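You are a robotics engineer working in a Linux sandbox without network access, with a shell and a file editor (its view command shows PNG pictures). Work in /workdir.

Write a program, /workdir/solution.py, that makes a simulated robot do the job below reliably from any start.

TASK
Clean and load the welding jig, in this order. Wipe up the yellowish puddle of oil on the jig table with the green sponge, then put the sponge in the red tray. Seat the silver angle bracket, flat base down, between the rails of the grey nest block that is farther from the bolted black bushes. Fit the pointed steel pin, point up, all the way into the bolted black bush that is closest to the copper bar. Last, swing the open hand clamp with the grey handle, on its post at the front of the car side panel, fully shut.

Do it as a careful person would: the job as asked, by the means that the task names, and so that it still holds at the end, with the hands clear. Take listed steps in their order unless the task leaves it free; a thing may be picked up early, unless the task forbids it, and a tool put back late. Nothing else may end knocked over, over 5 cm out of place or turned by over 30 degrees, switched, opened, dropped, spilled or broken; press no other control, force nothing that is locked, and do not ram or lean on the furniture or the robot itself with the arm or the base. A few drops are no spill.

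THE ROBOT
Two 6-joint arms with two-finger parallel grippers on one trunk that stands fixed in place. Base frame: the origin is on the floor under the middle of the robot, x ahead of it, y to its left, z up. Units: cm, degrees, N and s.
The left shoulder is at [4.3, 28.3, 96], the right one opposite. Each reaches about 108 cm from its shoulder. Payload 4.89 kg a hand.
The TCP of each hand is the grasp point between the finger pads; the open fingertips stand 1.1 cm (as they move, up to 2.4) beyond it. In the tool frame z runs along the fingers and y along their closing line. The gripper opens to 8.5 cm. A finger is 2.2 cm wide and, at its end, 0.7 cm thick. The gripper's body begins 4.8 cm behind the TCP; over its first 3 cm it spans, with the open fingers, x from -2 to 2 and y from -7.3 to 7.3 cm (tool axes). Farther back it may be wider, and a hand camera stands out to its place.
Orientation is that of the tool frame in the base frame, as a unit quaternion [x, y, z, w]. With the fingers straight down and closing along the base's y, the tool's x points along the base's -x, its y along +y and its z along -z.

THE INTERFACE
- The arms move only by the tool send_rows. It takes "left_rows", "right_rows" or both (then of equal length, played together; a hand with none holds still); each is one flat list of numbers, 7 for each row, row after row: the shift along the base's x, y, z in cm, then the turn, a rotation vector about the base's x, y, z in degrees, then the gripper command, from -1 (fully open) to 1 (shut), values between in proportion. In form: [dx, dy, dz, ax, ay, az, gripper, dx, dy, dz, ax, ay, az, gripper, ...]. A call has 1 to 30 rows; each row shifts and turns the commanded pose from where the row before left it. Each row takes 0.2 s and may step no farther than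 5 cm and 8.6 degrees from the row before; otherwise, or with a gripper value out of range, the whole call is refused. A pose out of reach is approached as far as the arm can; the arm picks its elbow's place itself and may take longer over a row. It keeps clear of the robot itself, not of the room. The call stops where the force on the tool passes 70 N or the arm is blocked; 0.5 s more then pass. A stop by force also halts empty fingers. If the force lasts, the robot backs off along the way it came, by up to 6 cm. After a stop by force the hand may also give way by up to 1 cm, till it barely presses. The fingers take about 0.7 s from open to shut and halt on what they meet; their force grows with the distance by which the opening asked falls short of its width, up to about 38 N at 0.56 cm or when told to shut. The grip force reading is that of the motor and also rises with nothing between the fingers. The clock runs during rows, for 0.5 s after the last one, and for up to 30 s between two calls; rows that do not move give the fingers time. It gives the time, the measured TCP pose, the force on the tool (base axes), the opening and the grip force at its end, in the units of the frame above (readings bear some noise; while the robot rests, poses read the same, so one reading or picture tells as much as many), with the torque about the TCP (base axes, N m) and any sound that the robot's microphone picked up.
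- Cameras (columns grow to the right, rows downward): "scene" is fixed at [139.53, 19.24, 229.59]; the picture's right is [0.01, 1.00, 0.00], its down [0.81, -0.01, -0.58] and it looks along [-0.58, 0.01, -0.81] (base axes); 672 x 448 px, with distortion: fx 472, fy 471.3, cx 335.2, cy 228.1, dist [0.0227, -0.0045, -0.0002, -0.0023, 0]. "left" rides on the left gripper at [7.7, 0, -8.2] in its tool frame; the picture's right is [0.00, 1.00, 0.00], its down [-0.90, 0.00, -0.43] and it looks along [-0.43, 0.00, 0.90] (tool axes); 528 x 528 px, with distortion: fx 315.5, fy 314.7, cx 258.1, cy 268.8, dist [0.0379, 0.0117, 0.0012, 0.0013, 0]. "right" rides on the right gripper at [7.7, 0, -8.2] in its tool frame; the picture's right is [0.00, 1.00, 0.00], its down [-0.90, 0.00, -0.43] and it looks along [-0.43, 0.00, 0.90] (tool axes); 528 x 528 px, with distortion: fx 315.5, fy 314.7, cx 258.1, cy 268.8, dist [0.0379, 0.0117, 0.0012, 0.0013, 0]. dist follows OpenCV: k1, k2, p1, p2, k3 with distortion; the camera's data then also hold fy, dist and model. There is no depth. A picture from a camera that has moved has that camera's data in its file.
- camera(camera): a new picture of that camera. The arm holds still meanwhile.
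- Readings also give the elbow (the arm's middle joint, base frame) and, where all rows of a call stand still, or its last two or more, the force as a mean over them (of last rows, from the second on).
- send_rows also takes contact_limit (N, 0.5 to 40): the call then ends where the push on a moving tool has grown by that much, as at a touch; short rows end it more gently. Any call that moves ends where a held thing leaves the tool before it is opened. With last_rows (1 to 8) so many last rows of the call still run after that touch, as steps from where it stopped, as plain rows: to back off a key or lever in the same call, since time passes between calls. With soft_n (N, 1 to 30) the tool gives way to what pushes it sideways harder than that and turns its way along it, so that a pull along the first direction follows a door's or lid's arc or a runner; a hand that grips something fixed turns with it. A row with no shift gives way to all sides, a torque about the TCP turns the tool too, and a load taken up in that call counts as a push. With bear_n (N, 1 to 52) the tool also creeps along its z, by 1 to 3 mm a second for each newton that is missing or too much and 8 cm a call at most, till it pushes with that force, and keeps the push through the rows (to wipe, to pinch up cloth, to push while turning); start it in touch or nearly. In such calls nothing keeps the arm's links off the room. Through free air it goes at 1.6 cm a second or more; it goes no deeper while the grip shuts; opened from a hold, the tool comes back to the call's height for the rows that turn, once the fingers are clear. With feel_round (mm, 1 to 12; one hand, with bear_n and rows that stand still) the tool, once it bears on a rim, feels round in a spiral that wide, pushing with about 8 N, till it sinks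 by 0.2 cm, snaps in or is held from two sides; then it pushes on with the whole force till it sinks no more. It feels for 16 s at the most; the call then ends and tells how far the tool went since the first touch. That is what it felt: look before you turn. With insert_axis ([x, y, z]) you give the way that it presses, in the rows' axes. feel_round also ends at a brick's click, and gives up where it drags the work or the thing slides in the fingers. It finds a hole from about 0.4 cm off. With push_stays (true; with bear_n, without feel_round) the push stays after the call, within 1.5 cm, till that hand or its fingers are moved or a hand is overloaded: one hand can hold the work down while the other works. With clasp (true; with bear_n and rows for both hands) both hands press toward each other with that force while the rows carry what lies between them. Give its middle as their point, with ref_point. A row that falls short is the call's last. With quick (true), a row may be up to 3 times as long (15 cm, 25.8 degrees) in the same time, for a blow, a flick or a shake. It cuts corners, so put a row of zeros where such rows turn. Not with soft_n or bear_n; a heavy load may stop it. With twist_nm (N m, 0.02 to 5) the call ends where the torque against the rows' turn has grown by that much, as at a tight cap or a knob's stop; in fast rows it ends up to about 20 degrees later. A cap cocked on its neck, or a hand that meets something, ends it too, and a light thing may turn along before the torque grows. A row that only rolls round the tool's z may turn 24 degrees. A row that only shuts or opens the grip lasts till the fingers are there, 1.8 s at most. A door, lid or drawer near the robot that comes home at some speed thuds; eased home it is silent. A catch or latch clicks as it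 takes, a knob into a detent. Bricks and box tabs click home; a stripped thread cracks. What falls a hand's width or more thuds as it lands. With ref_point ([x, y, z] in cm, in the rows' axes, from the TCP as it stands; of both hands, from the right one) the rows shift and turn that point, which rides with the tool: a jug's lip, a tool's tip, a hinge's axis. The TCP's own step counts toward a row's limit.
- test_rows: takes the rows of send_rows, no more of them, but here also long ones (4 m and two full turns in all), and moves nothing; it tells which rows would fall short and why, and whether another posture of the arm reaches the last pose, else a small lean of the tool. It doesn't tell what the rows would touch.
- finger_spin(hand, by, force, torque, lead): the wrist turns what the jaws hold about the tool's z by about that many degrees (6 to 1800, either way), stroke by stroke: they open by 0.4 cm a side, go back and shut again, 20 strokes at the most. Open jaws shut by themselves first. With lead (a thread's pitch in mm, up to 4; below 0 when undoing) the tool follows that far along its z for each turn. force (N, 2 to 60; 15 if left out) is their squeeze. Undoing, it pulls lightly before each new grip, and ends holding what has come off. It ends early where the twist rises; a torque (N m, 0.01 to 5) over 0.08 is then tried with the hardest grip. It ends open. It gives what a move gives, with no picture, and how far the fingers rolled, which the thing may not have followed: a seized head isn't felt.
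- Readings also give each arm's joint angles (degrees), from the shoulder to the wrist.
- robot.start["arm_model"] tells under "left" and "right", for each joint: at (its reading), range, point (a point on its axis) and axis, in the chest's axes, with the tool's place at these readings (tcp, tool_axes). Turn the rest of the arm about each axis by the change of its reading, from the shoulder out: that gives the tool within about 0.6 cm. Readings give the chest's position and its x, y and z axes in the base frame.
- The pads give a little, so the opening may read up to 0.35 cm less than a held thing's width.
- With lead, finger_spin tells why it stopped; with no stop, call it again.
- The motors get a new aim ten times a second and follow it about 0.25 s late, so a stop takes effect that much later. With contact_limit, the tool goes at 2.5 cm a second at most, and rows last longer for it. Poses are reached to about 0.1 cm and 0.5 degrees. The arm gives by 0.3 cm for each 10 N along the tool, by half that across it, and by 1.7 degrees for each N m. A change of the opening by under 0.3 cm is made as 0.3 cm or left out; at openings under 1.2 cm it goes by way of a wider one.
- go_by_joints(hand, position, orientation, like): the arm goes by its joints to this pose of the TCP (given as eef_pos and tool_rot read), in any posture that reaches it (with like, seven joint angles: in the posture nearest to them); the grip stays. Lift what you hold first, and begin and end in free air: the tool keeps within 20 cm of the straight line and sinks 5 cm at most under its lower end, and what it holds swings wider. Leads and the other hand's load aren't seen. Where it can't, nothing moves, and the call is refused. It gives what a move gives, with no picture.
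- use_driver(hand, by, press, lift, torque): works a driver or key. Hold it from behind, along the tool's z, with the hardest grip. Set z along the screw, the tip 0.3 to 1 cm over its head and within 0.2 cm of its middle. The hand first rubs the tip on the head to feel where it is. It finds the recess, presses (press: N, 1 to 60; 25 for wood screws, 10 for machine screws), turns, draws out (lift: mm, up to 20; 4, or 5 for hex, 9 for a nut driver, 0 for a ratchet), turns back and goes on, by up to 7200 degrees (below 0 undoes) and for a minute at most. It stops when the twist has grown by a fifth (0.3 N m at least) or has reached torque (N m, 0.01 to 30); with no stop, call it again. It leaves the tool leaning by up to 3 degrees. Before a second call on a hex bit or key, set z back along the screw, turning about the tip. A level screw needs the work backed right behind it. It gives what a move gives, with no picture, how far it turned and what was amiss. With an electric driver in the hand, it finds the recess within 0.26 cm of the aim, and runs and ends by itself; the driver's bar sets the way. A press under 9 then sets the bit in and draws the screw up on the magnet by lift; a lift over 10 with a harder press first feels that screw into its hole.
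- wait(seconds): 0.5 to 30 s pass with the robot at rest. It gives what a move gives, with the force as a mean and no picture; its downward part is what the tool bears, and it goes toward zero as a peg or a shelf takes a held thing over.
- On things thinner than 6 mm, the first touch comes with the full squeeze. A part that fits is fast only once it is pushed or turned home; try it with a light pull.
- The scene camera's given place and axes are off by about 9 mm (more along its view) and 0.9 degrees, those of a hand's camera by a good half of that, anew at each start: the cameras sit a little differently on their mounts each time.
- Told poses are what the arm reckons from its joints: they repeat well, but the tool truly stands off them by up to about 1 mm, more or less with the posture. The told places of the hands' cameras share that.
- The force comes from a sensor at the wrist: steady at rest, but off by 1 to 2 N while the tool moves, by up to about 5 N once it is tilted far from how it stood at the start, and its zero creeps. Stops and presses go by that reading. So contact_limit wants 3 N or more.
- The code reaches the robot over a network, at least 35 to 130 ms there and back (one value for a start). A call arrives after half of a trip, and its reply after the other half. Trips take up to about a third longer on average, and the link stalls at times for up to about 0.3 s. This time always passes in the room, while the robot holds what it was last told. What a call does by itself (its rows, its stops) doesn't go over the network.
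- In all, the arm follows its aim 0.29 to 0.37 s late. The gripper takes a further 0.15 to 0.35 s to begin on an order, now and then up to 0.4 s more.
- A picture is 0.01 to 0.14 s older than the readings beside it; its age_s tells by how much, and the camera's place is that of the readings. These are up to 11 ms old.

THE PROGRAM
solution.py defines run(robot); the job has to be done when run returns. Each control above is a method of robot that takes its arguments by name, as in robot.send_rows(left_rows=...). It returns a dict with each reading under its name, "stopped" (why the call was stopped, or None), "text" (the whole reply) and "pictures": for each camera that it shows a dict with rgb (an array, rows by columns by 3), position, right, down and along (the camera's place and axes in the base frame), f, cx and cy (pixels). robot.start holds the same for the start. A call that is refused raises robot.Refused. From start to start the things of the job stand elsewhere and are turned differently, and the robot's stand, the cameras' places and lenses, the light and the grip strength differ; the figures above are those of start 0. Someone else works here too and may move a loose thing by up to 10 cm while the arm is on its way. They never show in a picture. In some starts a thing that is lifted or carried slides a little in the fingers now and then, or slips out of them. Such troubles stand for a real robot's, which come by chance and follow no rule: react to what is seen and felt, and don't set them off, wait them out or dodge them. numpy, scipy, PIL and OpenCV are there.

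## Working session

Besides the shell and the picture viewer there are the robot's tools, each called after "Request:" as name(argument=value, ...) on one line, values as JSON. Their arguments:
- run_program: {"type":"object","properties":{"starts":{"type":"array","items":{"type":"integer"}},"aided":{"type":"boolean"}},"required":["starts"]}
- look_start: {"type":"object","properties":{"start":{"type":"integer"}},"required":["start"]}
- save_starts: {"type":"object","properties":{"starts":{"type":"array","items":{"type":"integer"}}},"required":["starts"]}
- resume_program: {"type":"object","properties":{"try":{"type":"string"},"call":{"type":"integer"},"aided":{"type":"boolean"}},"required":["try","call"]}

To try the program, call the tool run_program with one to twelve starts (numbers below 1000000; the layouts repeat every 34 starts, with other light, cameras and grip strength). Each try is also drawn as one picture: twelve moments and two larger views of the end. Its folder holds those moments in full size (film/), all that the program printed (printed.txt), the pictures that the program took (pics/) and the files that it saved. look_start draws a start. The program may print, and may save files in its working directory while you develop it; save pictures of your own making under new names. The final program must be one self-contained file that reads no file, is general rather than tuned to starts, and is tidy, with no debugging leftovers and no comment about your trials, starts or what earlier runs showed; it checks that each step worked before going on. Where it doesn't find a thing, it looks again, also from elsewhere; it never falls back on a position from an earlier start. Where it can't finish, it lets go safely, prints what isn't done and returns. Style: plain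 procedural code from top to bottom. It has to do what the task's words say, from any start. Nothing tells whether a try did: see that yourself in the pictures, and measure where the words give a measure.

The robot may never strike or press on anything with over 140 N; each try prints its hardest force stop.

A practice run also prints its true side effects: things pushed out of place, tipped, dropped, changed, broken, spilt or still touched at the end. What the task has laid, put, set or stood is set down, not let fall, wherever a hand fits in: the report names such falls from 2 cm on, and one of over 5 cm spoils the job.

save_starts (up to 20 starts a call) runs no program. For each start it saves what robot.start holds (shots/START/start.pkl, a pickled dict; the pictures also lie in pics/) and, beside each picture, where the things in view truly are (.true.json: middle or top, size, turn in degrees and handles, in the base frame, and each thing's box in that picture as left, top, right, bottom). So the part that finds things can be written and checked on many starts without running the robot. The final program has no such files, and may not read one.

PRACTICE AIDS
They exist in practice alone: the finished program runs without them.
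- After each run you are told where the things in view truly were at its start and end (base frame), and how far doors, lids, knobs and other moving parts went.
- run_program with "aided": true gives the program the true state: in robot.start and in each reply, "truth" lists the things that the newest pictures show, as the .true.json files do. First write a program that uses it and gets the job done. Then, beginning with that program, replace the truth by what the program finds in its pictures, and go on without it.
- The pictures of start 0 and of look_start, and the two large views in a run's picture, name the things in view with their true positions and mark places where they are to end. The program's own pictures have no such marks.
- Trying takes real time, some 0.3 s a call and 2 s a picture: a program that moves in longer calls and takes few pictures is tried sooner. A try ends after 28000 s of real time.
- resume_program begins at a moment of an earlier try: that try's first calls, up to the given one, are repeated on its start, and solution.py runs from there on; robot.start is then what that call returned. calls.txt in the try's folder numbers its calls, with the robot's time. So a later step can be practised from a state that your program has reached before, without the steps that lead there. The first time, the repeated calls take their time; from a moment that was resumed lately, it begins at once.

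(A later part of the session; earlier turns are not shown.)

```bash
cd /workdir && cat src/40_survey.py src/50_find.py
```

```text
# ---------------------------------------------------------------- the survey

def first_look(views):
    """Rough places of the sponge and the tray, from the pictures of all cameras."""
    turns = ((None, 0), ("right", 0), ("left", 0), ("right", 45), ("left", -45), ("right", -90), ("left", 90))
    for hand, twist in turns:
        if hand:
            place, axes = state["aims"][hand]
            travel(hand, (place + Z * (twist == 0), turn(twist * Z) @ axes))
            views = views + [look(hand)] + [look("scene")] * (twist == 0)
        sponge, tray = spot_in_space(views, "green", 62), spot_in_space(views, "red", 210)
        if sponge is not None and tray is not None and abs(sponge[2] - tray[2]) < 10:
            return sponge, tray
    raise Trouble("the sponge and the tray are not in sight")


def overview(hand, ends, back):
    """Pictures from high above the front strip of the table, between two of its places."""
    return [look_at(hand, at_height(place + 12 * direction(back), state["table"]), 46, back, 0, -10) for place in ends]


def blue_dots(view):
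    """Pixels of the small blue dots, to a fraction of a pixel."""
    dots = []
    redness = tints(view)[..., 0]
    for blob in blobs(view, "cyan", 3):
        if blob["whole"] and blob["area"] < 900:
            patch = cv2.circle(np.zeros(redness.shape, np.uint8), blob["middle"].round().astype(int).tolist(),
                               int(np.sqrt(blob["area"]) + 3), 1, -1) > 0
            values = redness[patch]
            depth = np.clip((np.percentile(values, 70) - values) / np.ptp(values) - 0.25, 0, 0.4)
            dots.append(np.average(np.argwhere(patch), axis=0, weights=depth + 1e-9)[::-1])
    return dots


def find_nests(views):
    """Both nest blocks, by the blue dots in their pockets."""
    points = []
    for first, second in itertools.combinations(views, 2):
        for a, b in itertools.product(blue_dots(first), blue_dots(second)):
            point, miss = meeting_point([(first, a), (second, b)])
            if miss < 1.0 and abs(point[2] - state["table"] - NEST_HEIGHT) < 8 \
                    and all(np.linalg.norm(point - other) > 8 for other in points):
                points.append(point)
    return points


def calibrate(hand, views, dots):
    """Find the error of the hand camera's mount, and the dots' true places, from many views of the dots."""
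    sightings = [(view, k, pixel) for view in views for pixel in blue_dots(view) for k, dot in enumerate(dots)
                 if np.linalg.norm(on_level(view, pixel, dot[2])[0] - dot) < 4]

    def misfit(values):
        places = values[6:].reshape(-1, 3)
        errors = [(project(view, places[k], values[:6]) - pixel) * np.linalg.norm(places[k] - view["told"][0])
                  / view["focal"][0] / 0.04 for view, k, pixel in sightings]
        return np.r_[np.ravel(errors), values[:6] / 0.5, (places[0, 2] - places[1, 2]) / 0.05]

    result = least_squares(misfit, np.r_[state["mounts"][hand], np.ravel(dots)], loss="soft_l1", f_scale=2)
    state["mounts"][hand] = result.x[:6]
    dots = result.x[6:].reshape(-1, 3)
    state["table"] = dots[:, 2].mean() - NEST_HEIGHT - 0.05
    return dots, len(sightings), np.median(np.abs(result.fun)) * 0.04


def away_from_robot(a, b):
    """Heading, square to the line through two places, that leads away from the robot."""
    square = np.cross(b - a, Z)
    return heading(square * np.sign(square @ a))


def fit_nest(dot, views):
    near = [view for view in views if in_sight(view, dot)[0]]
    guesses = [(dot - 0.05 * Z, turn(yaw * Z)) for yaw in range(0, 180, 6)]
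    return search(NEST, guesses, near, grid(0.4, 0, 0, 0), 0.4, ON_TABLE, keep=3)[0]


def find_copper(views):
    for view in views:
        for blob in blobs(view, "copper", 200):
            centre, yaw, length, width = lay_patch(view, blob, state["table"] + 2.5)
            if blob["whole"] and 12 < length < 20 and 3.5 < width < 9:
                return fit(COPPER, (at_height(centre, state["table"]), turn(yaw * Z)), [view], ON_TABLE, (9, 6, 3))[0]
    return None


def find_bushes(views, middle):
    """The black bushes that are bolted to the table, found among the dark patches."""
    places, bushes = [], []
    for view in views:
        dark = cv2.distanceTransform(cv2.morphologyEx(colour_mask(view, "black"), cv2.MORPH_CLOSE, np.ones((3, 3))),
                                     cv2.DIST_L2, 5)
        for pixel in np.argwhere((dark > 5) & (dark == cv2.dilate(dark, np.ones((15, 15))))):
            place = on_level(view, pixel[::-1], state["table"] + 2)[0]
            distance = np.linalg.norm(place - view["told"][0])
            if distance < 75 and -35 < (place - middle) @ direction(state["back"]) < 12 \
                    and 1.3 < dark[tuple(pixel)] * distance / view["focal"][0] < 3.0 \
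                    and all(np.linalg.norm(place - other) > 2.5 for other in places):
                places.append(place)
    for place in places:
        near = sorted([view for view in views if in_sight(view, place)[0]],
                      key=lambda view: np.linalg.norm(place - view["told"][0]))[:3]
        guesses = [(at_height(place, state["table"]), turn(yaw * Z)) for yaw in range(0, 180, 15)]
        pose, score = search(BUSH, guesses, near, grid(0.25, 2, 2, 0), 0.25, ON_TABLE, keep=3)[0]
        if score > 0.45 and all(np.linalg.norm(pose[0] - other[0]) > 3 for other in bushes):
            bushes.append(pose)
    return bushes


def survey(first_views):
    """Find the fixed parts of the jig and calibrate the camera of the hand that works on the table."""
    sponge, tray = first_look(first_views)
    state["table"] = sponge[2] - 2
    hand = min(state["arms"], key=lambda name: np.linalg.norm(state["arms"][name]["points"][0] - sponge))
    back, along = away_from_robot(sponge, tray), unit(flat(sponge - tray))
    views = overview(hand, [(sponge + tray) / 2, sponge + 8 * along], back)
    dots = find_nests(views)
    for place in (sponge - 10 * along, sponge + 22 * along, tray):
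        if len(dots) < 2:
            views += overview(hand, [place], back)
            dots = find_nests(views)
    if len(dots) != 2:
        raise Trouble("the two nest blocks were not found")

    state["table"] = np.mean(dots, axis=0)[2] - NEST_HEIGHT
    back = away_from_robot(*dots)
    dots.sort(key=lambda dot: np.linalg.norm(dot - state["arms"][hand]["points"][0]))
    state["room"] = [(BACK_OF_JIG, (at_height(dots[0], state["table"]), turn((back - 90) * Z)))]
    close = [look_at(hand, dots[k], distance, back + twist, lean, ahead) for k, distance, twist, lean, ahead in (
        (1, 24, 0, 25, -20), (1, 23, -80, 0, -10), (0, 24, -150, 20, 0), (0, 22, 0, 35, -5), (0, 24, 60, 0, -22))]
    dots, count, error = calibrate(hand, views + close, dots)
    trace("calibration", state["mounts"][hand], dots.ravel(), count, error)
    if count < 6 or error > 0.1:
        raise Trouble("the hand camera could not be calibrated")
    state["back"] = away_from_robot(*dots)
    nests = [fit_nest(dot, close)[0] for dot in dots]

    views += close
    middle, along = dots.mean(axis=0), unit(dots[1] - dots[0])
    for place in (middle, dots[1] + 16 * along, dots[0] - 16 * along, dots[1] + 30 * along):
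        views.append(look_at(hand, at_height(place, state["table"]), 36, state["back"], 10))
        copper, bushes = find_copper(views), find_bushes(views, middle)
        if copper is not None and len(bushes) >= 2:
            break
    if copper is None or not bushes:
        raise Trouble("the copper bar or the bushes were not found")
    bushes.sort(key=lambda bush: np.linalg.norm(bush[0] - copper[0]))
    nests.sort(key=lambda nest: -min(np.linalg.norm(nest[0] - bush[0]) for bush in bushes))
    state["fixed"] = [(COPPER, copper)] + [(NEST, nest) for nest in nests] + [(BUSH, bush) for bush in bushes]
    state["strip"] = [at_height(middle - 20 * direction(state["back"]) + shift * along, state["table"])
                      for shift in (-32, 0, 28)]
    state["front"] = at_height(middle + 11 * direction(state["back"]), state["table"] + 46)
    state["things"] = {"sponge": (sponge, np.eye(3)), "tray": (tray, np.eye(3))}
    for name in MODELS:
        found = recognise(name, views[:2])
        if found:
            state["things"][name] = found
    return hand, nests[0], bushes[0], views[:2]


# ---------------------------------------------------------------- finding the loose things

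COLOURS = {"sponge": "green", "tray": "red"}
# Shares of a thing's outline that have to show: for a sighting, to go by it, and to look no further.
GOOD_FIT = {"sponge": 0.3, "tray": 0.2, "bracket": 0.38, "pin": 0.3}
SURE_FIT = {"sponge": 0.3, "tray": 0.2, "bracket": 0.45, "pin": 0.38}
PLAIN_FIT = {"sponge": 0.5, "tray": 0.5, "bracket": 0.5, "pin": 0.45}


def neighbours(*but):
    """The placed models of all that is known to be on the table, but for the named things."""
    return state["fixed"] + [(MODELS[name], pose) for name, pose in state["things"].items() if name not in but]


def middle_of(model, pose):
    return pose[0] + pose[1] @ (model["corners"].min(axis=0) + model["corners"].max(axis=0)) / 2


def resting(model, axes, place, level):
    """The pose in which a model, turned like this, lies on a level with its middle over place."""
    origin = place - middle_of(model, (np.zeros(3), axes))
    return at_height(origin, level - (model["corners"] @ axes[2]).min()), axes


def ways_to_lie(name, fallen):
    """The turns in which a thing can rest on the table, as it should stand or fallen over."""
    if name == "pin":
        return [turn(yaw * Z) @ turn(97 * Y) for yaw in range(0, 360, 10)] if fallen else [np.eye(3)]
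    if name == "sponge":
        return [] if fallen else [turn(yaw * Z) for yaw in range(0, 180, 10)]
    return [turn(yaw * Z) @ turn(-90 * fallen * X) for yaw in range(0, 360, 10)]


def free_standing(model, pose):
    """Whether a pose keeps the model out of the fixed parts."""
    inside = (model["corners"] + middle_of(model, (np.zeros(3), np.eye(3)))) / 2
    return gap_to(state["fixed"], inside @ pose[1].T + pose[0]).min() > 0


def refit(model, pose, views, freedom):
    """The best of the fits that start at and around a pose; a single fit may settle on a shadow or a glint."""
    results = []
    for shift in sorted(grid(0.35, 0.35, 0.35, 0), key=np.linalg.norm):
        results.append(fit(model, shifted(pose, shift), views, freedom, (6, 4, 3, 2, 2), state["fixed"]))
        if results[-1][1] > 0.55:
            break
    return best_of(results)


def judge(name, pose, views):
    """The share of a placed thing's outline that shows in the views, and by how many pixels that beats chance."""
    views = [view for view in views if in_sight(view, middle_of(MODELS[name], pose))[0]]
    if not any(looks_right(name, pose, view) for view in views):
        return 0.0, -np.inf
    scores = np.array([fit(MODELS[name], pose, [view], SLIDING, (2, 2), state["fixed"])[1] for view in views])
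    lengths = [outline(MODELS[name], pose, view, state["fixed"])[3].sum() for view in views]
    return np.average(scores, weights=np.add(lengths, 1)), (scores - 0.25) @ lengths / len(views)


def poses_by_colour(name, views):
    top, least, most = {"sponge": (2.5, 25, 110), "tray": (3.0, 70, 330)}[name]
    found = []
    for view in views:
        for blob in blobs(view, COLOURS[name], 300)[:2]:
            centre, yaw, length, width = lay_patch(view, blob, state["table"] + top)
            if least < length * width < most:
                guesses = [(at_height(centre, state["table"]), turn((yaw + twist) * Z))
                           for twist in ((0,) if blob["whole"] else range(-90, 90, 10))]
                reach = 1.5 if blob["whole"] else 7
                found += search(MODELS[name], guesses, [view], grid(0.5, reach, reach, 0), 0.5, ON_TABLE, keep=3)[:1]
    return [best_of(found)[0]] if found else []


def poses_standing(name, views, around, fallen=False):
    model, found = MODELS[name], []
    tiles = grid(10, 10, 10, 0) + around if around is not None else \
        grid(10, 60, 20, 0) @ turn((state["back"] - 90) * Z).T + state["strip"][1] + 3 * direction(state["back"])
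    guesses = [[] for _ in views]
    for tile in tiles:
        probes = grid(4, 4, 4, 0) + at_height(tile, state["table"] + 2)
        merits = [in_sight(view, probes).sum() - np.linalg.norm(tile - view["told"][0]) / 30 for view in views]
        if max(merits) > 0:
            guesses[np.argmax(merits)] += [resting(model, axes, tile, state["table"])
                                           for axes in ways_to_lie(name, fallen)]
    for view, poses in zip(views, guesses):
        found += search(model, poses, [view], grid(0.4, 6, 6, 0), 0.4, ON_TABLE, 8,
                        lambda pose: free_standing(model, pose) and in_sight(view, middle_of(model, pose))[0])[:4]
    return [fit(model, pose, views, ON_TABLE, (3, 2), state["fixed"])[0] for pose, _ in found]


def poses_fallen(name, views, around):
    return poses_standing(name, views, around, fallen=True)


def poses_askew(name, views, around):
    """Poses of a thing that has come to rest on or against something else."""
    model = MODELS[name]
    tilts = [np.eye(3)] + [turn(angle * direction(toward)) for angle in (14, 30) for toward in range(0, 360, 45)]
    tiles = box((-5, 5), (-5, 5), (0,)) + around
    guesses = [resting(model, tilt @ axes, tile, state["table"] + 2) for fallen in (False, True)
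               for axes in ways_to_lie(name, fallen)[::2] for tilt in tilts for tile in tiles]

    def allowed(pose):
        return free_standing(model, pose) and placed(model["corners"], pose)[:, 2].min() > state["table"] - 0.6

    found = search(model, guesses, views, grid(0.5, 5, 5, 2), 0.5, ANY_WAY, 30, allowed)
    return [fit(model, pose, views, ANY_WAY, others=state["fixed"])[0] for pose, _ in found[:6]]


def tint_at(view, points):
    return np.median(sample(tints(view), project(view, points)[None])[0], axis=0)


def looks_right(name, pose, view):
    """The sponge is green, the bracket bright, and the pin grey with a black collar."""
    if name == "pin":
        near_side = unit(flat(placed(camera_pose(view)[0], invert(pose))))
        around = np.array([turn(angle * Z) @ near_side for angle in range(-60, 61, 20)])
        collar = tint_at(view, placed(1.25 * around + 3.45 * Z, pose))[2]
        red, blue, bright = tint_at(view, placed(0.7 * around + np.linspace(5 * Z, 6.5 * Z, 7), pose))
        return abs(red) < 0.3 and abs(blue) < 0.3 and -1.2 < bright < -0.1 and collar < min(bright - 0.3, -0.9)
    inside = placed(grid(1, 3, 2, 0) + 0.25 * Z, pose)
    if name in COLOURS:
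        return name == "tray" or sample(colour_mask(view, "green"), project(view, inside)[None]).mean() > 0.5
    red, blue, bright = tint_at(view, inside)
    return abs(red) < 0.3 and abs(blue) < 0.2 and bright > -0.9


def recognise(name, views, around=None, not_at=()):
    """The pose of a thing that lies anywhere on the table, or in any way near a place; None if it is not seen."""
    ways = [(1.0, poses_by_colour)] if name in COLOURS else [(1.0, poses_standing), (0.8, poses_fallen)]
    best, most, plain = None, 0.0, False
    for liking, find in ways + [(0.7, poses_askew)] * (around is not None):
        if plain and (around is None or find is poses_askew):
            break
        for pose in find(name, views) if find is poses_by_colour else find(name, views, around):
            if any(np.linalg.norm(middle_of(MODELS[name], pose) - place) < 3 for place in not_at):
                continue
            score, evidence = judge(name, pose, views)
            if score > GOOD_FIT[name] and liking * evidence > most:
                best, most, plain = pose, liking * evidence, score > PLAIN_FIT[name]
                trace("recognise", name, find.__name__, round(most), score, middle_of(MODELS[name], pose), round(angle_between(pose[1][:, 2], Z)))
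    return best


def look_closely(hand, name, guess, yaw):
    """The pose of a thing that is expected near guess, or None; where it is not plain, from two sides."""
    model, middle = MODELS[name], middle_of(MODELS[name], guess)
    distance, lean, ahead = {"tray": (36, 10, -24), "pin": (24, 20, -12)}.get(name, (27, 0, -14))
    views = [look_at(hand, middle, distance, yaw, lean, ahead)]
    if name == "tray":
        return recognise(name, views)
    pose = refit(model, guess, views, ON_TABLE)[0]
    trace("locate", name, pose[0], judge(name, pose, views)[0])
    if guess[1][2, 2] > 0.999 and judge(name, pose, views)[0] > PLAIN_FIT[name]:
        return pose
    views.append(look_at(hand, middle, 30, yaw - 60, 20))
    pose = recognise(name, views, middle)
    pose = pose and refit(model, pose, views, ON_TABLE)[0]
    return pose if pose and judge(name, pose, views)[0] > SURE_FIT[name] else None


def guesses_at(hand, name):
    """Where to look for a thing: where it was last seen, where a look over the table shows it, by each fixed part."""
    back, tried = state["back"], []
    if name in state["things"]:
        yield state["things"][name]
    for twist in (0, 20, -20):
        views = [look_at(hand, place + 3 * direction(back), 44, back + twist, 0, -20) for place in state["strip"]]
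        guess = recognise(name, views, not_at=tried)
        if guess:
            tried.append(middle_of(MODELS[name], guess))
            yield guess
    for _, (place, axes) in state["fixed"]:
        yield at_height(place, state["table"]) - 3 * direction(back), axes


def locate(hand, name):
    """Where a loose thing is now."""
    for guess, twist in zip(guesses_at(hand, name), itertools.cycle((0, 35, 70))):
        pose = look_closely(hand, name, guess, state["back"] + twist)
        if pose:
            state["things"][name] = pose
            return pose
    raise Trouble(f"the {name} was not found")


def confirm(hand, name, freedom):
    """Look from where the hand is whether a thing lies as last seen; returns its exact pose."""
    before = state["things"][name]
    pose, score = refit(MODELS[name], before, [look(hand)], freedom)
    trace("still", name, pose[0] - before[0], round(score, 2))
    if score < 0.7 * GOOD_FIT[name] or np.linalg.norm(pose[0] - before[0]) > 0.8:
        raise Mishap(f"the {name} has been moved")
    state["things"][name] = pose
    return pose
```

```bash
cd /workdir && cat src/60_handle.py src/65_grips.py
```

```text
# ---------------------------------------------------------------- picking up and carrying

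def hand_points(width):
    """Points on the outside of the fingers, the gripper's body and the camera, in the tool's frame."""
    tip, outer = fingertip_reach(width), width / 2 + 0.75
    half = np.vstack([box((-1.1, 0, 1.1), (width / 2, outer), tip - np.arange(0, 4, 0.8)),
                      box((-1.5, 1.5), (width / 2 + 0.3, outer + 0.8), tip - np.arange(2.4, 4.5, 0.8)),
                      box((-2, 2), (width / 2, outer + 0.7, outer + 2.2), (tip - 4.8,)),
                      box((-3, 0, 3), (0, 3.5, 7.3), (-6.5,)),
                      box((-2, 2), (2.5,), (-2, 1.5)) + CAMERA_ON_TOOL])
    return np.vstack([half, half * (1, -1, 1)])


def thickness(name, grip):
    """How much of a thing is between the pads; a grip is the tool's pose in the thing's own frame."""
    closing = np.abs(grip[1][:, 1])
    return {"sponge": 6.6, "bracket": 8.0 if closing[0] > 0.7 else 0.25, "pin": 8.1 if closing[2] > 0.7 else 1.8}[name]


def roomy_opening(name, grip):
    return min(thickness(name, grip) + (1.2 if name == "pin" else 1.9), FULL_OPENING)


def way_out(tool):
    """The direction nearest to straight up in which the open fingers slide off a thing."""
    closing = tool[1][:, 1]
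    return unit(Z - closing[2] * closing)


def room_for_hand(name, tool, width, margin=0.28):
    """Whether the open hand can come down round a thing to this pose, and go up from it."""
    points = np.vstack([placed(hand_points(width), tool) + lift * way_out(tool) for lift in (0, 1.5, 3)])
    return gap_to(neighbours(name), points).min() > margin and points[:, 2].min() > state["table"] + 0.12


def carrying_path(name, grasp, start, goal, other_way):
    """Tool poses that bring a held thing from just over start to just over goal, clear of all below."""
    tools = [compose(pose, invert(grasp)) for pose in (start, goal)]
    tools = tools[:1] + between(*tools, 2.0, other_way)
    load = np.vstack([placed(MODELS[name]["points"][::7], grasp), hand_points(thickness(name, invert(grasp)))])
    points = np.vstack([placed(load, tool) for tool in tools])
    floor = np.full(len(points), state["table"] + TRAY_HEIGHT * (name == "sponge"))
    for model, pose in neighbours(name):
        heights = placed(model["corners"], pose)[:, 2]
        near = gap_to([(model, pose)], np.c_[points[:, :2], np.full(len(points), heights.min() + 0.2)]) < 2.5
        floor[near] = np.maximum(floor[near], heights.max())
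    lifts = (floor + 1.2 - points[:, 2]).reshape(len(tools), -1).max(axis=1)
    heights = np.array([tool[0][2] for tool in tools]) + np.maximum(lifts, 0)
    steps_apart = np.abs(np.subtract.outer(*[np.arange(len(tools))] * 2))
    heights = (heights - 0.8 * np.maximum(steps_apart - 1, 0)).max(axis=1)
    return [(at_height(tool[0], height), tool[1]) for tool, height in zip(tools, heights)]


def ways_to_take(name, pose, grips):
    """For each grip that leaves room for the hand: the tool's poses over the thing and on it."""
    takes = []
    for grip in grips:
        tool = compose(pose, grip)
        blocked = any(np.linalg.norm(tool[0] - place) < 1 and np.linalg.norm(turn_vector(tool[1] @ axes.T)) < 8
                      for place, axes in state["blocked"])
        if not blocked and room_for_hand(name, tool, roomy_opening(name, grip)):
            takes.append([shifted(tool, 5 * way_out(tool)), tool])
    return takes


def ways_to_bring(hand, name, pose, grips, goals):
    """The tool's poses for each way of taking a thing and bringing it to one of the goals."""
    takes = [take for take in ways_to_take(name, pose, grips) if plan(hand, take, 8.0)[1] > 0]
    goals = sorted(goals, key=lambda goal: np.linalg.norm(turn_vector(goal[1] @ pose[1].T)))
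    for other_way, take, goal in itertools.product((False, True), takes, goals):
        grip = compose(invert(pose), take[1])
        end = compose(goal, grip)
        if angle_between(end[1][:, 2], -Z) < 62 and room_for_hand(name, end, roomy_opening(name, grip), 0.12):
            yield take + carrying_path(name, invert(grip), pose, goal, other_way) + [end]


def lower_to_touch(hand, goal, force, step=0.3):
    """Go down to goal unless something is touched first; returns whether it was."""
    return move(hand, goal, step, contact_limit=force) is not None


def check_hold(hand):
    """The fingers have to stand at the width of the thing and press on it."""
    least, most, force = {"sponge": (1.5, 6.5, 2.5), "bracket": (0.08, 8.3, 8), "pin": (0.6, 8.3, 8)}[state["held"]]
    if not (least < opening(hand) < most and state["readings"][hand + "_grasp_force"] > force):
        raise Mishap(f"the {state['held']} is not in the fingers")


def line_up(hand, wanted, within=0.03):
    """Bring the grasp to a pose, and correct the small error with which the arm settles there."""
    move(hand, compose(wanted, invert(state["grasp"])), 2.0)
    for count in range(12):
        (place, axes), aim = held_pose(hand), state["aims"][hand]
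        miss, twist = flat(wanted[0] - place), turn_vector(wanted[1] @ axes.T)[2]
        if max(np.linalg.norm(miss), abs(twist) / 10) < within + 0.004 * count:
            break
        move(hand, (aim[0] + 0.7 * miss, turn(0.7 * twist * Z) @ aim[1]))
    trace("lined up", count, miss, twist)


def view_axes(hand):
    """Level axes with y along the fingers' closing line."""
    return turn((heading(tool_pose(hand)[1][:, 1]) - 90) * Z)


def note_grasp(hand, view, pose):
    """Keep a held part's pose against the tool and against the camera, whose told places differ a little."""
    state["grasp"] = compose(invert(tool_pose(hand)), pose)
    state["grasp in view"] = compose(invert(view["told"]), pose)


def measure_grasp(hand, name, freedom):
    """See exactly how a part lies in the shut fingers, which have drawn it to their middle.

    The bracket's height is left free, here and at the nest, so that the camera's error of range cancels out.
    """
    view, before, axes = look(hand), state["things"][name], view_axes(hand)
    centred = shifted(before, axes[:, 1] * (axes[:, 1] @ (held_pose(hand)[0] - before[0])))
    lifts, freedom = (grid(0.15, 0, 0, 0.31), LEVEL) if name == "bracket" else (np.zeros((1, 3)), freedom)
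    pose, score = search(CLOSE_MODELS[name], [shifted(centred, lift) for lift in lifts], [view],
                         grid(0.1, 0.5, 0.2, 0) @ axes.T, 0.1, freedom)[0]
    trace("gripped", (pose[0] - centred[0]) @ axes, score)
    note_grasp(hand, view, pose if score > 0.3 else centred)


def pick_up(hand, name, stops):
    """Bring the open fingers round a thing, watching that it stays where it was seen, and shut them."""
    hover, grip = stops[0], compose(invert(state["things"][name]), stops[1])
    freedom = SLIDING if name == "pin" and state["things"][name][1][2, 2] > 0.99 else ON_TABLE
    state["grasp"], approach = invert(grip), 3.5 * way_out(hover)
    travel(hand, (at_height(hover[0], max(hover[0][2], state["table"] + CRUISING_HEIGHT - 2)), hover[1]))
    set_opening(hand, roomy_opening(name, grip))
    pose = confirm(hand, name, freedom)
    line_up(hand, shifted(pose, approach), 0.12)
    touched = lower_to_touch(hand, shifted(state["aims"][hand], -approach), 5, 0.5)
    if touched and held_pose(hand)[0][2] > pose[0][2] + 0.3:
        state["blocked"].append(stops[1])
        raise Mishap(f"the fingers met something on their way to the {name}")
    pose = confirm(hand, name, freedom)
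    if np.linalg.norm(flat(pose[0] - held_pose(hand)[0])) > 0.2:
        move(hand, shifted(state["aims"][hand], flat(pose[0] - held_pose(hand)[0])))
    set_opening(hand, 4.2 if name == "sponge" else 0)
    if name != "sponge":
        measure_grasp(hand, name, freedom)
    state["held"] = name
    check_hold(hand)
    state["blocked"] = []


def carry(hand, *goals, short=0.0):
    """Lift the held thing and bring it over the first goal within reach, or to this distance short of it."""
    start = compose(state["aims"][hand], state["grasp"])
    paths = [carrying_path(state["held"], state["grasp"], start, goal, other_way)
             for other_way in (False, True) for goal in goals]
    path = easiest(hand, paths, 5) or max(paths, key=lambda path: plan(hand, path)[1])
    travel(hand, path[0], step=2.0)
    travel(hand, *[pose for pose in path[1:] if np.linalg.norm(flat(pose[0] - path[-1][0])) >= short])
    check_hold(hand)


def gap_below(hand):
    """The height of the held thing's lowest corner above the table."""
    return placed(MODELS[state["held"]]["corners"], held_pose(hand))[:, 2].min() - state["table"]


def let_go(hand):
    """Open the fingers, and take the hand straight up and clear."""
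    name = state["held"]
    if name:
        gap = gap_below(hand)
        state["things"][name], state["held"] = shifted(held_pose(hand), -gap * (gap < 1) * Z), None
        set_opening(hand, roomy_opening(name, invert(state["grasp"])))
    move(hand, shifted(state["aims"][hand], 3 * way_out(state["aims"][hand])))
    rise(hand, state["table"] + CRUISING_HEIGHT)


def lower_to_rest(hand):
    """Lower the held thing till it rests on something."""
    lower_to_touch(hand, shifted(state["aims"][hand], -(gap_below(hand) + 0.6) * Z), 3.5)


def put_aside(hand, axes):
    """Bring the held thing, turned to these axes, to rest on a free patch of the table."""
    carry(hand, *[(place, axes) for place in state["free places"]])
    lower_to_rest(hand)


def set_down(hand):
    lower_to_rest(hand)
    let_go(hand)


def start_anew(hand):
    """After a mishap: take the hand clear, and expect a lost thing on the table, a little way back."""
    lost = state["held"]
    came_from = state["things"].get(lost)
    let_go(hand)
    if lost:
        model, last = MODELS[lost], state["things"][lost]
        way_back = flat(came_from[0] - last[0])
        place = middle_of(model, last) + way_back * 3 / max(np.linalg.norm(way_back), 3)
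        state["things"][lost] = resting(model, swing(last[1][:, 2], Z) @ last[1], place, state["table"])


def watch_grasp(hand, view):
    """See whether the held part has slid between the pads, and note how it is held now."""
    check_hold(hand)
    tool, model, before = tool_pose(hand), CLOSE_MODELS[state["held"]], compose(view["told"], state["grasp in view"])
    note_grasp(hand, view, before)
    between_pads = [np.r_[tool[1][:, 0], 0, 0, 0], np.r_[tool[1][:, 2], 0, 0, 0], np.r_[0, 0, 0, tool[1][:, 1]]]
    unmoved = fit(model, before, [view], np.zeros((1, 6)), (2,))[1]
    guesses = [compose(compose(tool, (Z, turn(angle * Y))), shifted(state["grasp"], -Z)) for angle in range(-36, 37, 4)]
    found = search(model, guesses, [view], grid(0.15, 1.8, 0, 1.8) @ tool[1].T, 0.15, between_pads, 4)
    found += [fit(model, before, [view], between_pads, reaches) for reaches in ((2, 2, 2), (6, 4, 3, 2, 2))]
    pose, score = best_of(found)
    trace("in hand", state["held"], unmoved, score, (pose[0] - before[0]) @ tool[1], turn_vector(pose[1] @ before[1].T) @ tool[1])
    if score > max(unmoved + 0.15, 0.3):
        note_grasp(hand, view, pose)


def nudges(hand, spacing, reach):
    """Sideways offsets to try in turn, nearest first; a picture tells least about the distance along its view."""
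    offsets = [offset for offset in grid(spacing, reach, reach, 0) if np.linalg.norm(offset) < reach]
    offsets.sort(key=lambda offset: np.linalg.norm(offset * (1, 1.1, 1)))
    return np.array(offsets[:1] + offsets) @ view_axes(hand).T


def lower_into(hand, seat, depth):
    """Line the held part up over an opening of this depth, and lower it till it touches."""
    line_up(hand, shifted(seat, (depth + 0.5) * Z))
    lower_to_touch(hand, shifted(state["aims"][hand], -(depth + 0.9) * Z), 3.5, 0.15)
    trace("down", state["held"], held_pose(hand)[0][2] - seat[0][2])


def lift_to(hand, height):
    """Raise the held part till its underside is at this height."""
    move(hand, shifted(state["aims"][hand], (height - held_pose(hand)[0][2]) * Z), 1.0)


# ---------------------------------------------------------------- choosing a grip

def handy_first(hand, pose, yaws):
    """The yaws of the tool against a thing, sorted by how little they twist the wrist."""
    return sorted(yaws, key=lambda yaw: abs(wrap(heading(pose[1][:, 0]) + yaw - outward(hand, pose[0]) + 10)))


def sponge_grips(hand, pose, heights=(4.1,)):
    """Grips on the sponge's long sides, at its middle or nearer to an end."""
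    return [(np.array([along, 0, height]), tool_turn(yaw)) for height in heights for along in (0, 2.2, -2.2)
            for yaw in handy_first(hand, pose, (0, 180))]


def bracket_grips(hand, pose):
    """Grips across the bracket's gusseted ends, best with its base in view, then pinches of its upright wall."""
    grips = []
    for leans, yaws in (((15, 0, 30), (90,)), ((15, 0, 30), (-90,)), ((-15, -30), (90, -90)),
                        ((0, -15, 15, -28, 28), (0, 180)), ((45, -45, 60, -60, 85, -85), (90, -90))):
        for lean, yaw in itertools.product(leans, handy_first(hand, pose, yaws)):
            axes = tool_turn(yaw, lean)
            half_tip = 1.1 * np.abs(axes[:, 0])
            if yaw % 180:
                tip, width = np.array([0, 2.35 - half_tip[1], 1.55 + half_tip[2]]), 8.0
            else:
                tip, width = np.array([0, 2.375, 1.75 + half_tip[2]]), 0.25
            grips.append((tip - axes[:, 2] * fingertip_reach(width), axes))
    return grips


def pin_grips(hand, pose):
    """Grips on the upper shank that slant toward the foot; on a fallen pin also at the foot, or from end to end."""
    axis, tools = pose[1][:, 2], []
    if axis[2] > 0.8:
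        for lean, twist in itertools.product((40, 48), (35, -35, 60, -60, 90, -90, 125, -125)):
            toward = outward(hand, pose[0]) + twist
            axes = swing(Z, axis) @ tool_turn(toward + 180, lean, toward)
            tools.append((pose[0] + 5.7 * axis - axes[:, 2], axes))
    else:
        slants = ((45, 180), (37, 180), (0, 0), (0, 180), (15, 0), (25, 180), (30, 0), (-25, 0), (-25, 180), (-45, 180))
        for along, (lean, twist) in itertools.product((5.1, 1.4), slants):
            axes = tool_turn(heading(-axis) + twist, lean, heading(-axis))
            tip = pose[0] + along * axis + Z * (1.1 * abs(axes[2, 0]) - 0.85)
            tools.append((tip - axes[:, 2] * fingertip_reach(1.8), axes))
        for lean, twist in itertools.product((0, 20, -20, 40, -40), (90, -90)):
            axes = tool_turn(heading(axis) + twist, lean)
            tip = pose[0] + 4 * axis + Z * (1.1 * abs(axes[2, 0]) - 1.0)
            tools.append((tip - axes[:, 2] * fingertip_reach(8.1), axes))
    return [compose(invert(pose), tool) for tool in tools]


def choose_way(hand, name, pose, goals):
    grips = {"sponge": sponge_grips, "bracket": bracket_grips, "pin": pin_grips}[name](hand, pose)
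    return easiest(hand, ways_to_bring(hand, name, pose, grips, goals))


def way_to_spare_place(hand, name, pose, goals):
    """A way to lay a part on a free patch of the table, from where it can be brought to one of the goals."""
    lying = max(ways_to_lie(name, False) + ways_to_lie(name, True), key=lambda axes: axes[2] @ pose[1][2])
    spares = [resting(MODELS[name], turn(yaw * Z) @ lying, place, state["table"])
              for yaw in range(0, 360, 45) for place in state["free places"]]
    spares = (spare for spare in spares if choose_way(hand, name, spare, goals))
    return choose_way(hand, name, pose, list(itertools.islice(spares, 6)))


def free_slides(pin):
    """The shifts that are open to a fallen pin; first those to more room, toward the free patch and along it."""
    points, home, slides = placed(PIN["points"][::3], pin), unit(flat(state["free places"][0] - pin[0])), []
    for angle, length in itertools.product(range(0, 360, 15), (7, 4)):
        slide = length * direction(heading(pin[1][:, 2]) + angle)
        gaps = [gap_to(neighbours("pin"), points + share * slide).min() for share in (0, 0.1, 0.25, 0.5, 0.75, 1)]
        if min(gaps) > min(gaps[0], 0.4) - 0.1 and slide @ home > -0.5 * length:
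            slides.append((min(gaps[-1], 3) + 0.3 * slide @ home + abs(direction(angle)[0]), slide))
    return [slide for _, slide in sorted(slides, key=lambda option: -option[0])]


def ways_to_press(hand, pin):
    """The tool's poses within reach that set the nearly shut fingertips astride a fallen pin, next to its collar."""
    axis, leans = pin[1][:, 2], [(0, 0)] + list(itertools.product((20, 40), (0, 45, -45, 90, -90, 180)))
    for (lean, twist), along, yaw in itertools.product(leans, (4.9, 1.8), (0, 180)):
        axes = tool_turn(heading(axis) + yaw, lean, outward(hand, pin[0]) + twist)
        lower_edge = pin[0] + along * axis + 0.65 * unit(np.cross(axis, np.cross(axis, axes[:, 2])))
        tip = lower_edge + 1.1 * np.clip(5 * axes[2, 0], -1, 1) * axes[:, 0]
        tool = (tip - axes[:, 2] * fingertip_reach(DRAGGING_OPENING), axes)
        if room_for_hand("pin", tool, DRAGGING_OPENING) and plan(hand, [tool], 8.0)[1] > 0:
            yield tool


def ways_to_drag(hand, pin):
    for slide, tool in itertools.product(free_slides(pin)[:10], ways_to_press(hand, pin)):
        if all(room_for_hand("pin", shifted(tool, share * slide), DRAGGING_OPENING) for share in (0.3, 0.6, 1)):
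            yield [shifted(tool, 3 * Z), tool, shifted(tool, slide)]


def drag_pin(hand, hover, press, end):
    """Press on a fallen pin that no grip reaches, and slide it to where there is more room."""
    slide = end[0] - press[0]
    trace("drag", "lean", angle_between(press[1][:, 2], -Z), slide, plan(hand, [hover, press, end])[1])
    travel(hand, (at_height(hover[0], state["table"] + CRUISING_HEIGHT - 2), hover[1]))
    set_opening(hand, DRAGGING_OPENING)
    move(hand, hover)
    lower_to_touch(hand, shifted(press, -0.9 * Z), 4)
    here, state["things"]["pin"] = state["aims"][hand], shifted(state["things"]["pin"], slide)
    send(hand, [here] * 6 + between(here, shifted(here, slide), 0.3), bear_n=10, insert_axis=[0, 0, -1])
    trace("dragged", state["aims"][hand][0] - press[0], state["readings"][hand + "_contact_force"])
    with contextlib.suppress(Mishap):
        move(hand, shifted(state["aims"][hand], 2.5 * Z), 0.3)  # The robot may report the pin as lost here.
    rise(hand, state["table"] + CRUISING_HEIGHT)
    set_opening(hand, FULL_OPENING)


def take_part(hand, name, goals):
    """Pick a part up in a grip that suits one of the goals, and return that goal.

    Where no such grip is to be had, the part is first laid on a free patch of the table, or dragged toward it.
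    """
    for _ in range(5):
        pose = locate(hand, name)
        direct = choose_way(hand, name, pose, goals)
        stops = direct or way_to_spare_place(hand, name, pose, goals)
        if stops is None:
            stops = easiest(hand, ways_to_drag(hand, pose), 8) if name == "pin" and pose[1][2, 2] < 0.5 else None
            if stops is None:
                break
            drag_pin(hand, *stops)
            continue
        goal = compose(stops[-1], compose(invert(stops[1]), pose))
        trace("way", name, direct is not None, "lean", angle_between(stops[1][1][:, 2], -Z), angle_between(stops[-1][1][:, 2], -Z), "yaw", heading(-stops[1][1][:, 0]), heading(-stops[-1][1][:, 0]), thickness(name, compose(invert(pose), stops[1])), plan(hand, stops)[1])
        pick_up(hand, name, stops)
        if direct:
            return goal
        carry(hand, goal)
        set_down(hand)
    raise Trouble(f"there is no room to take the {name}")
```

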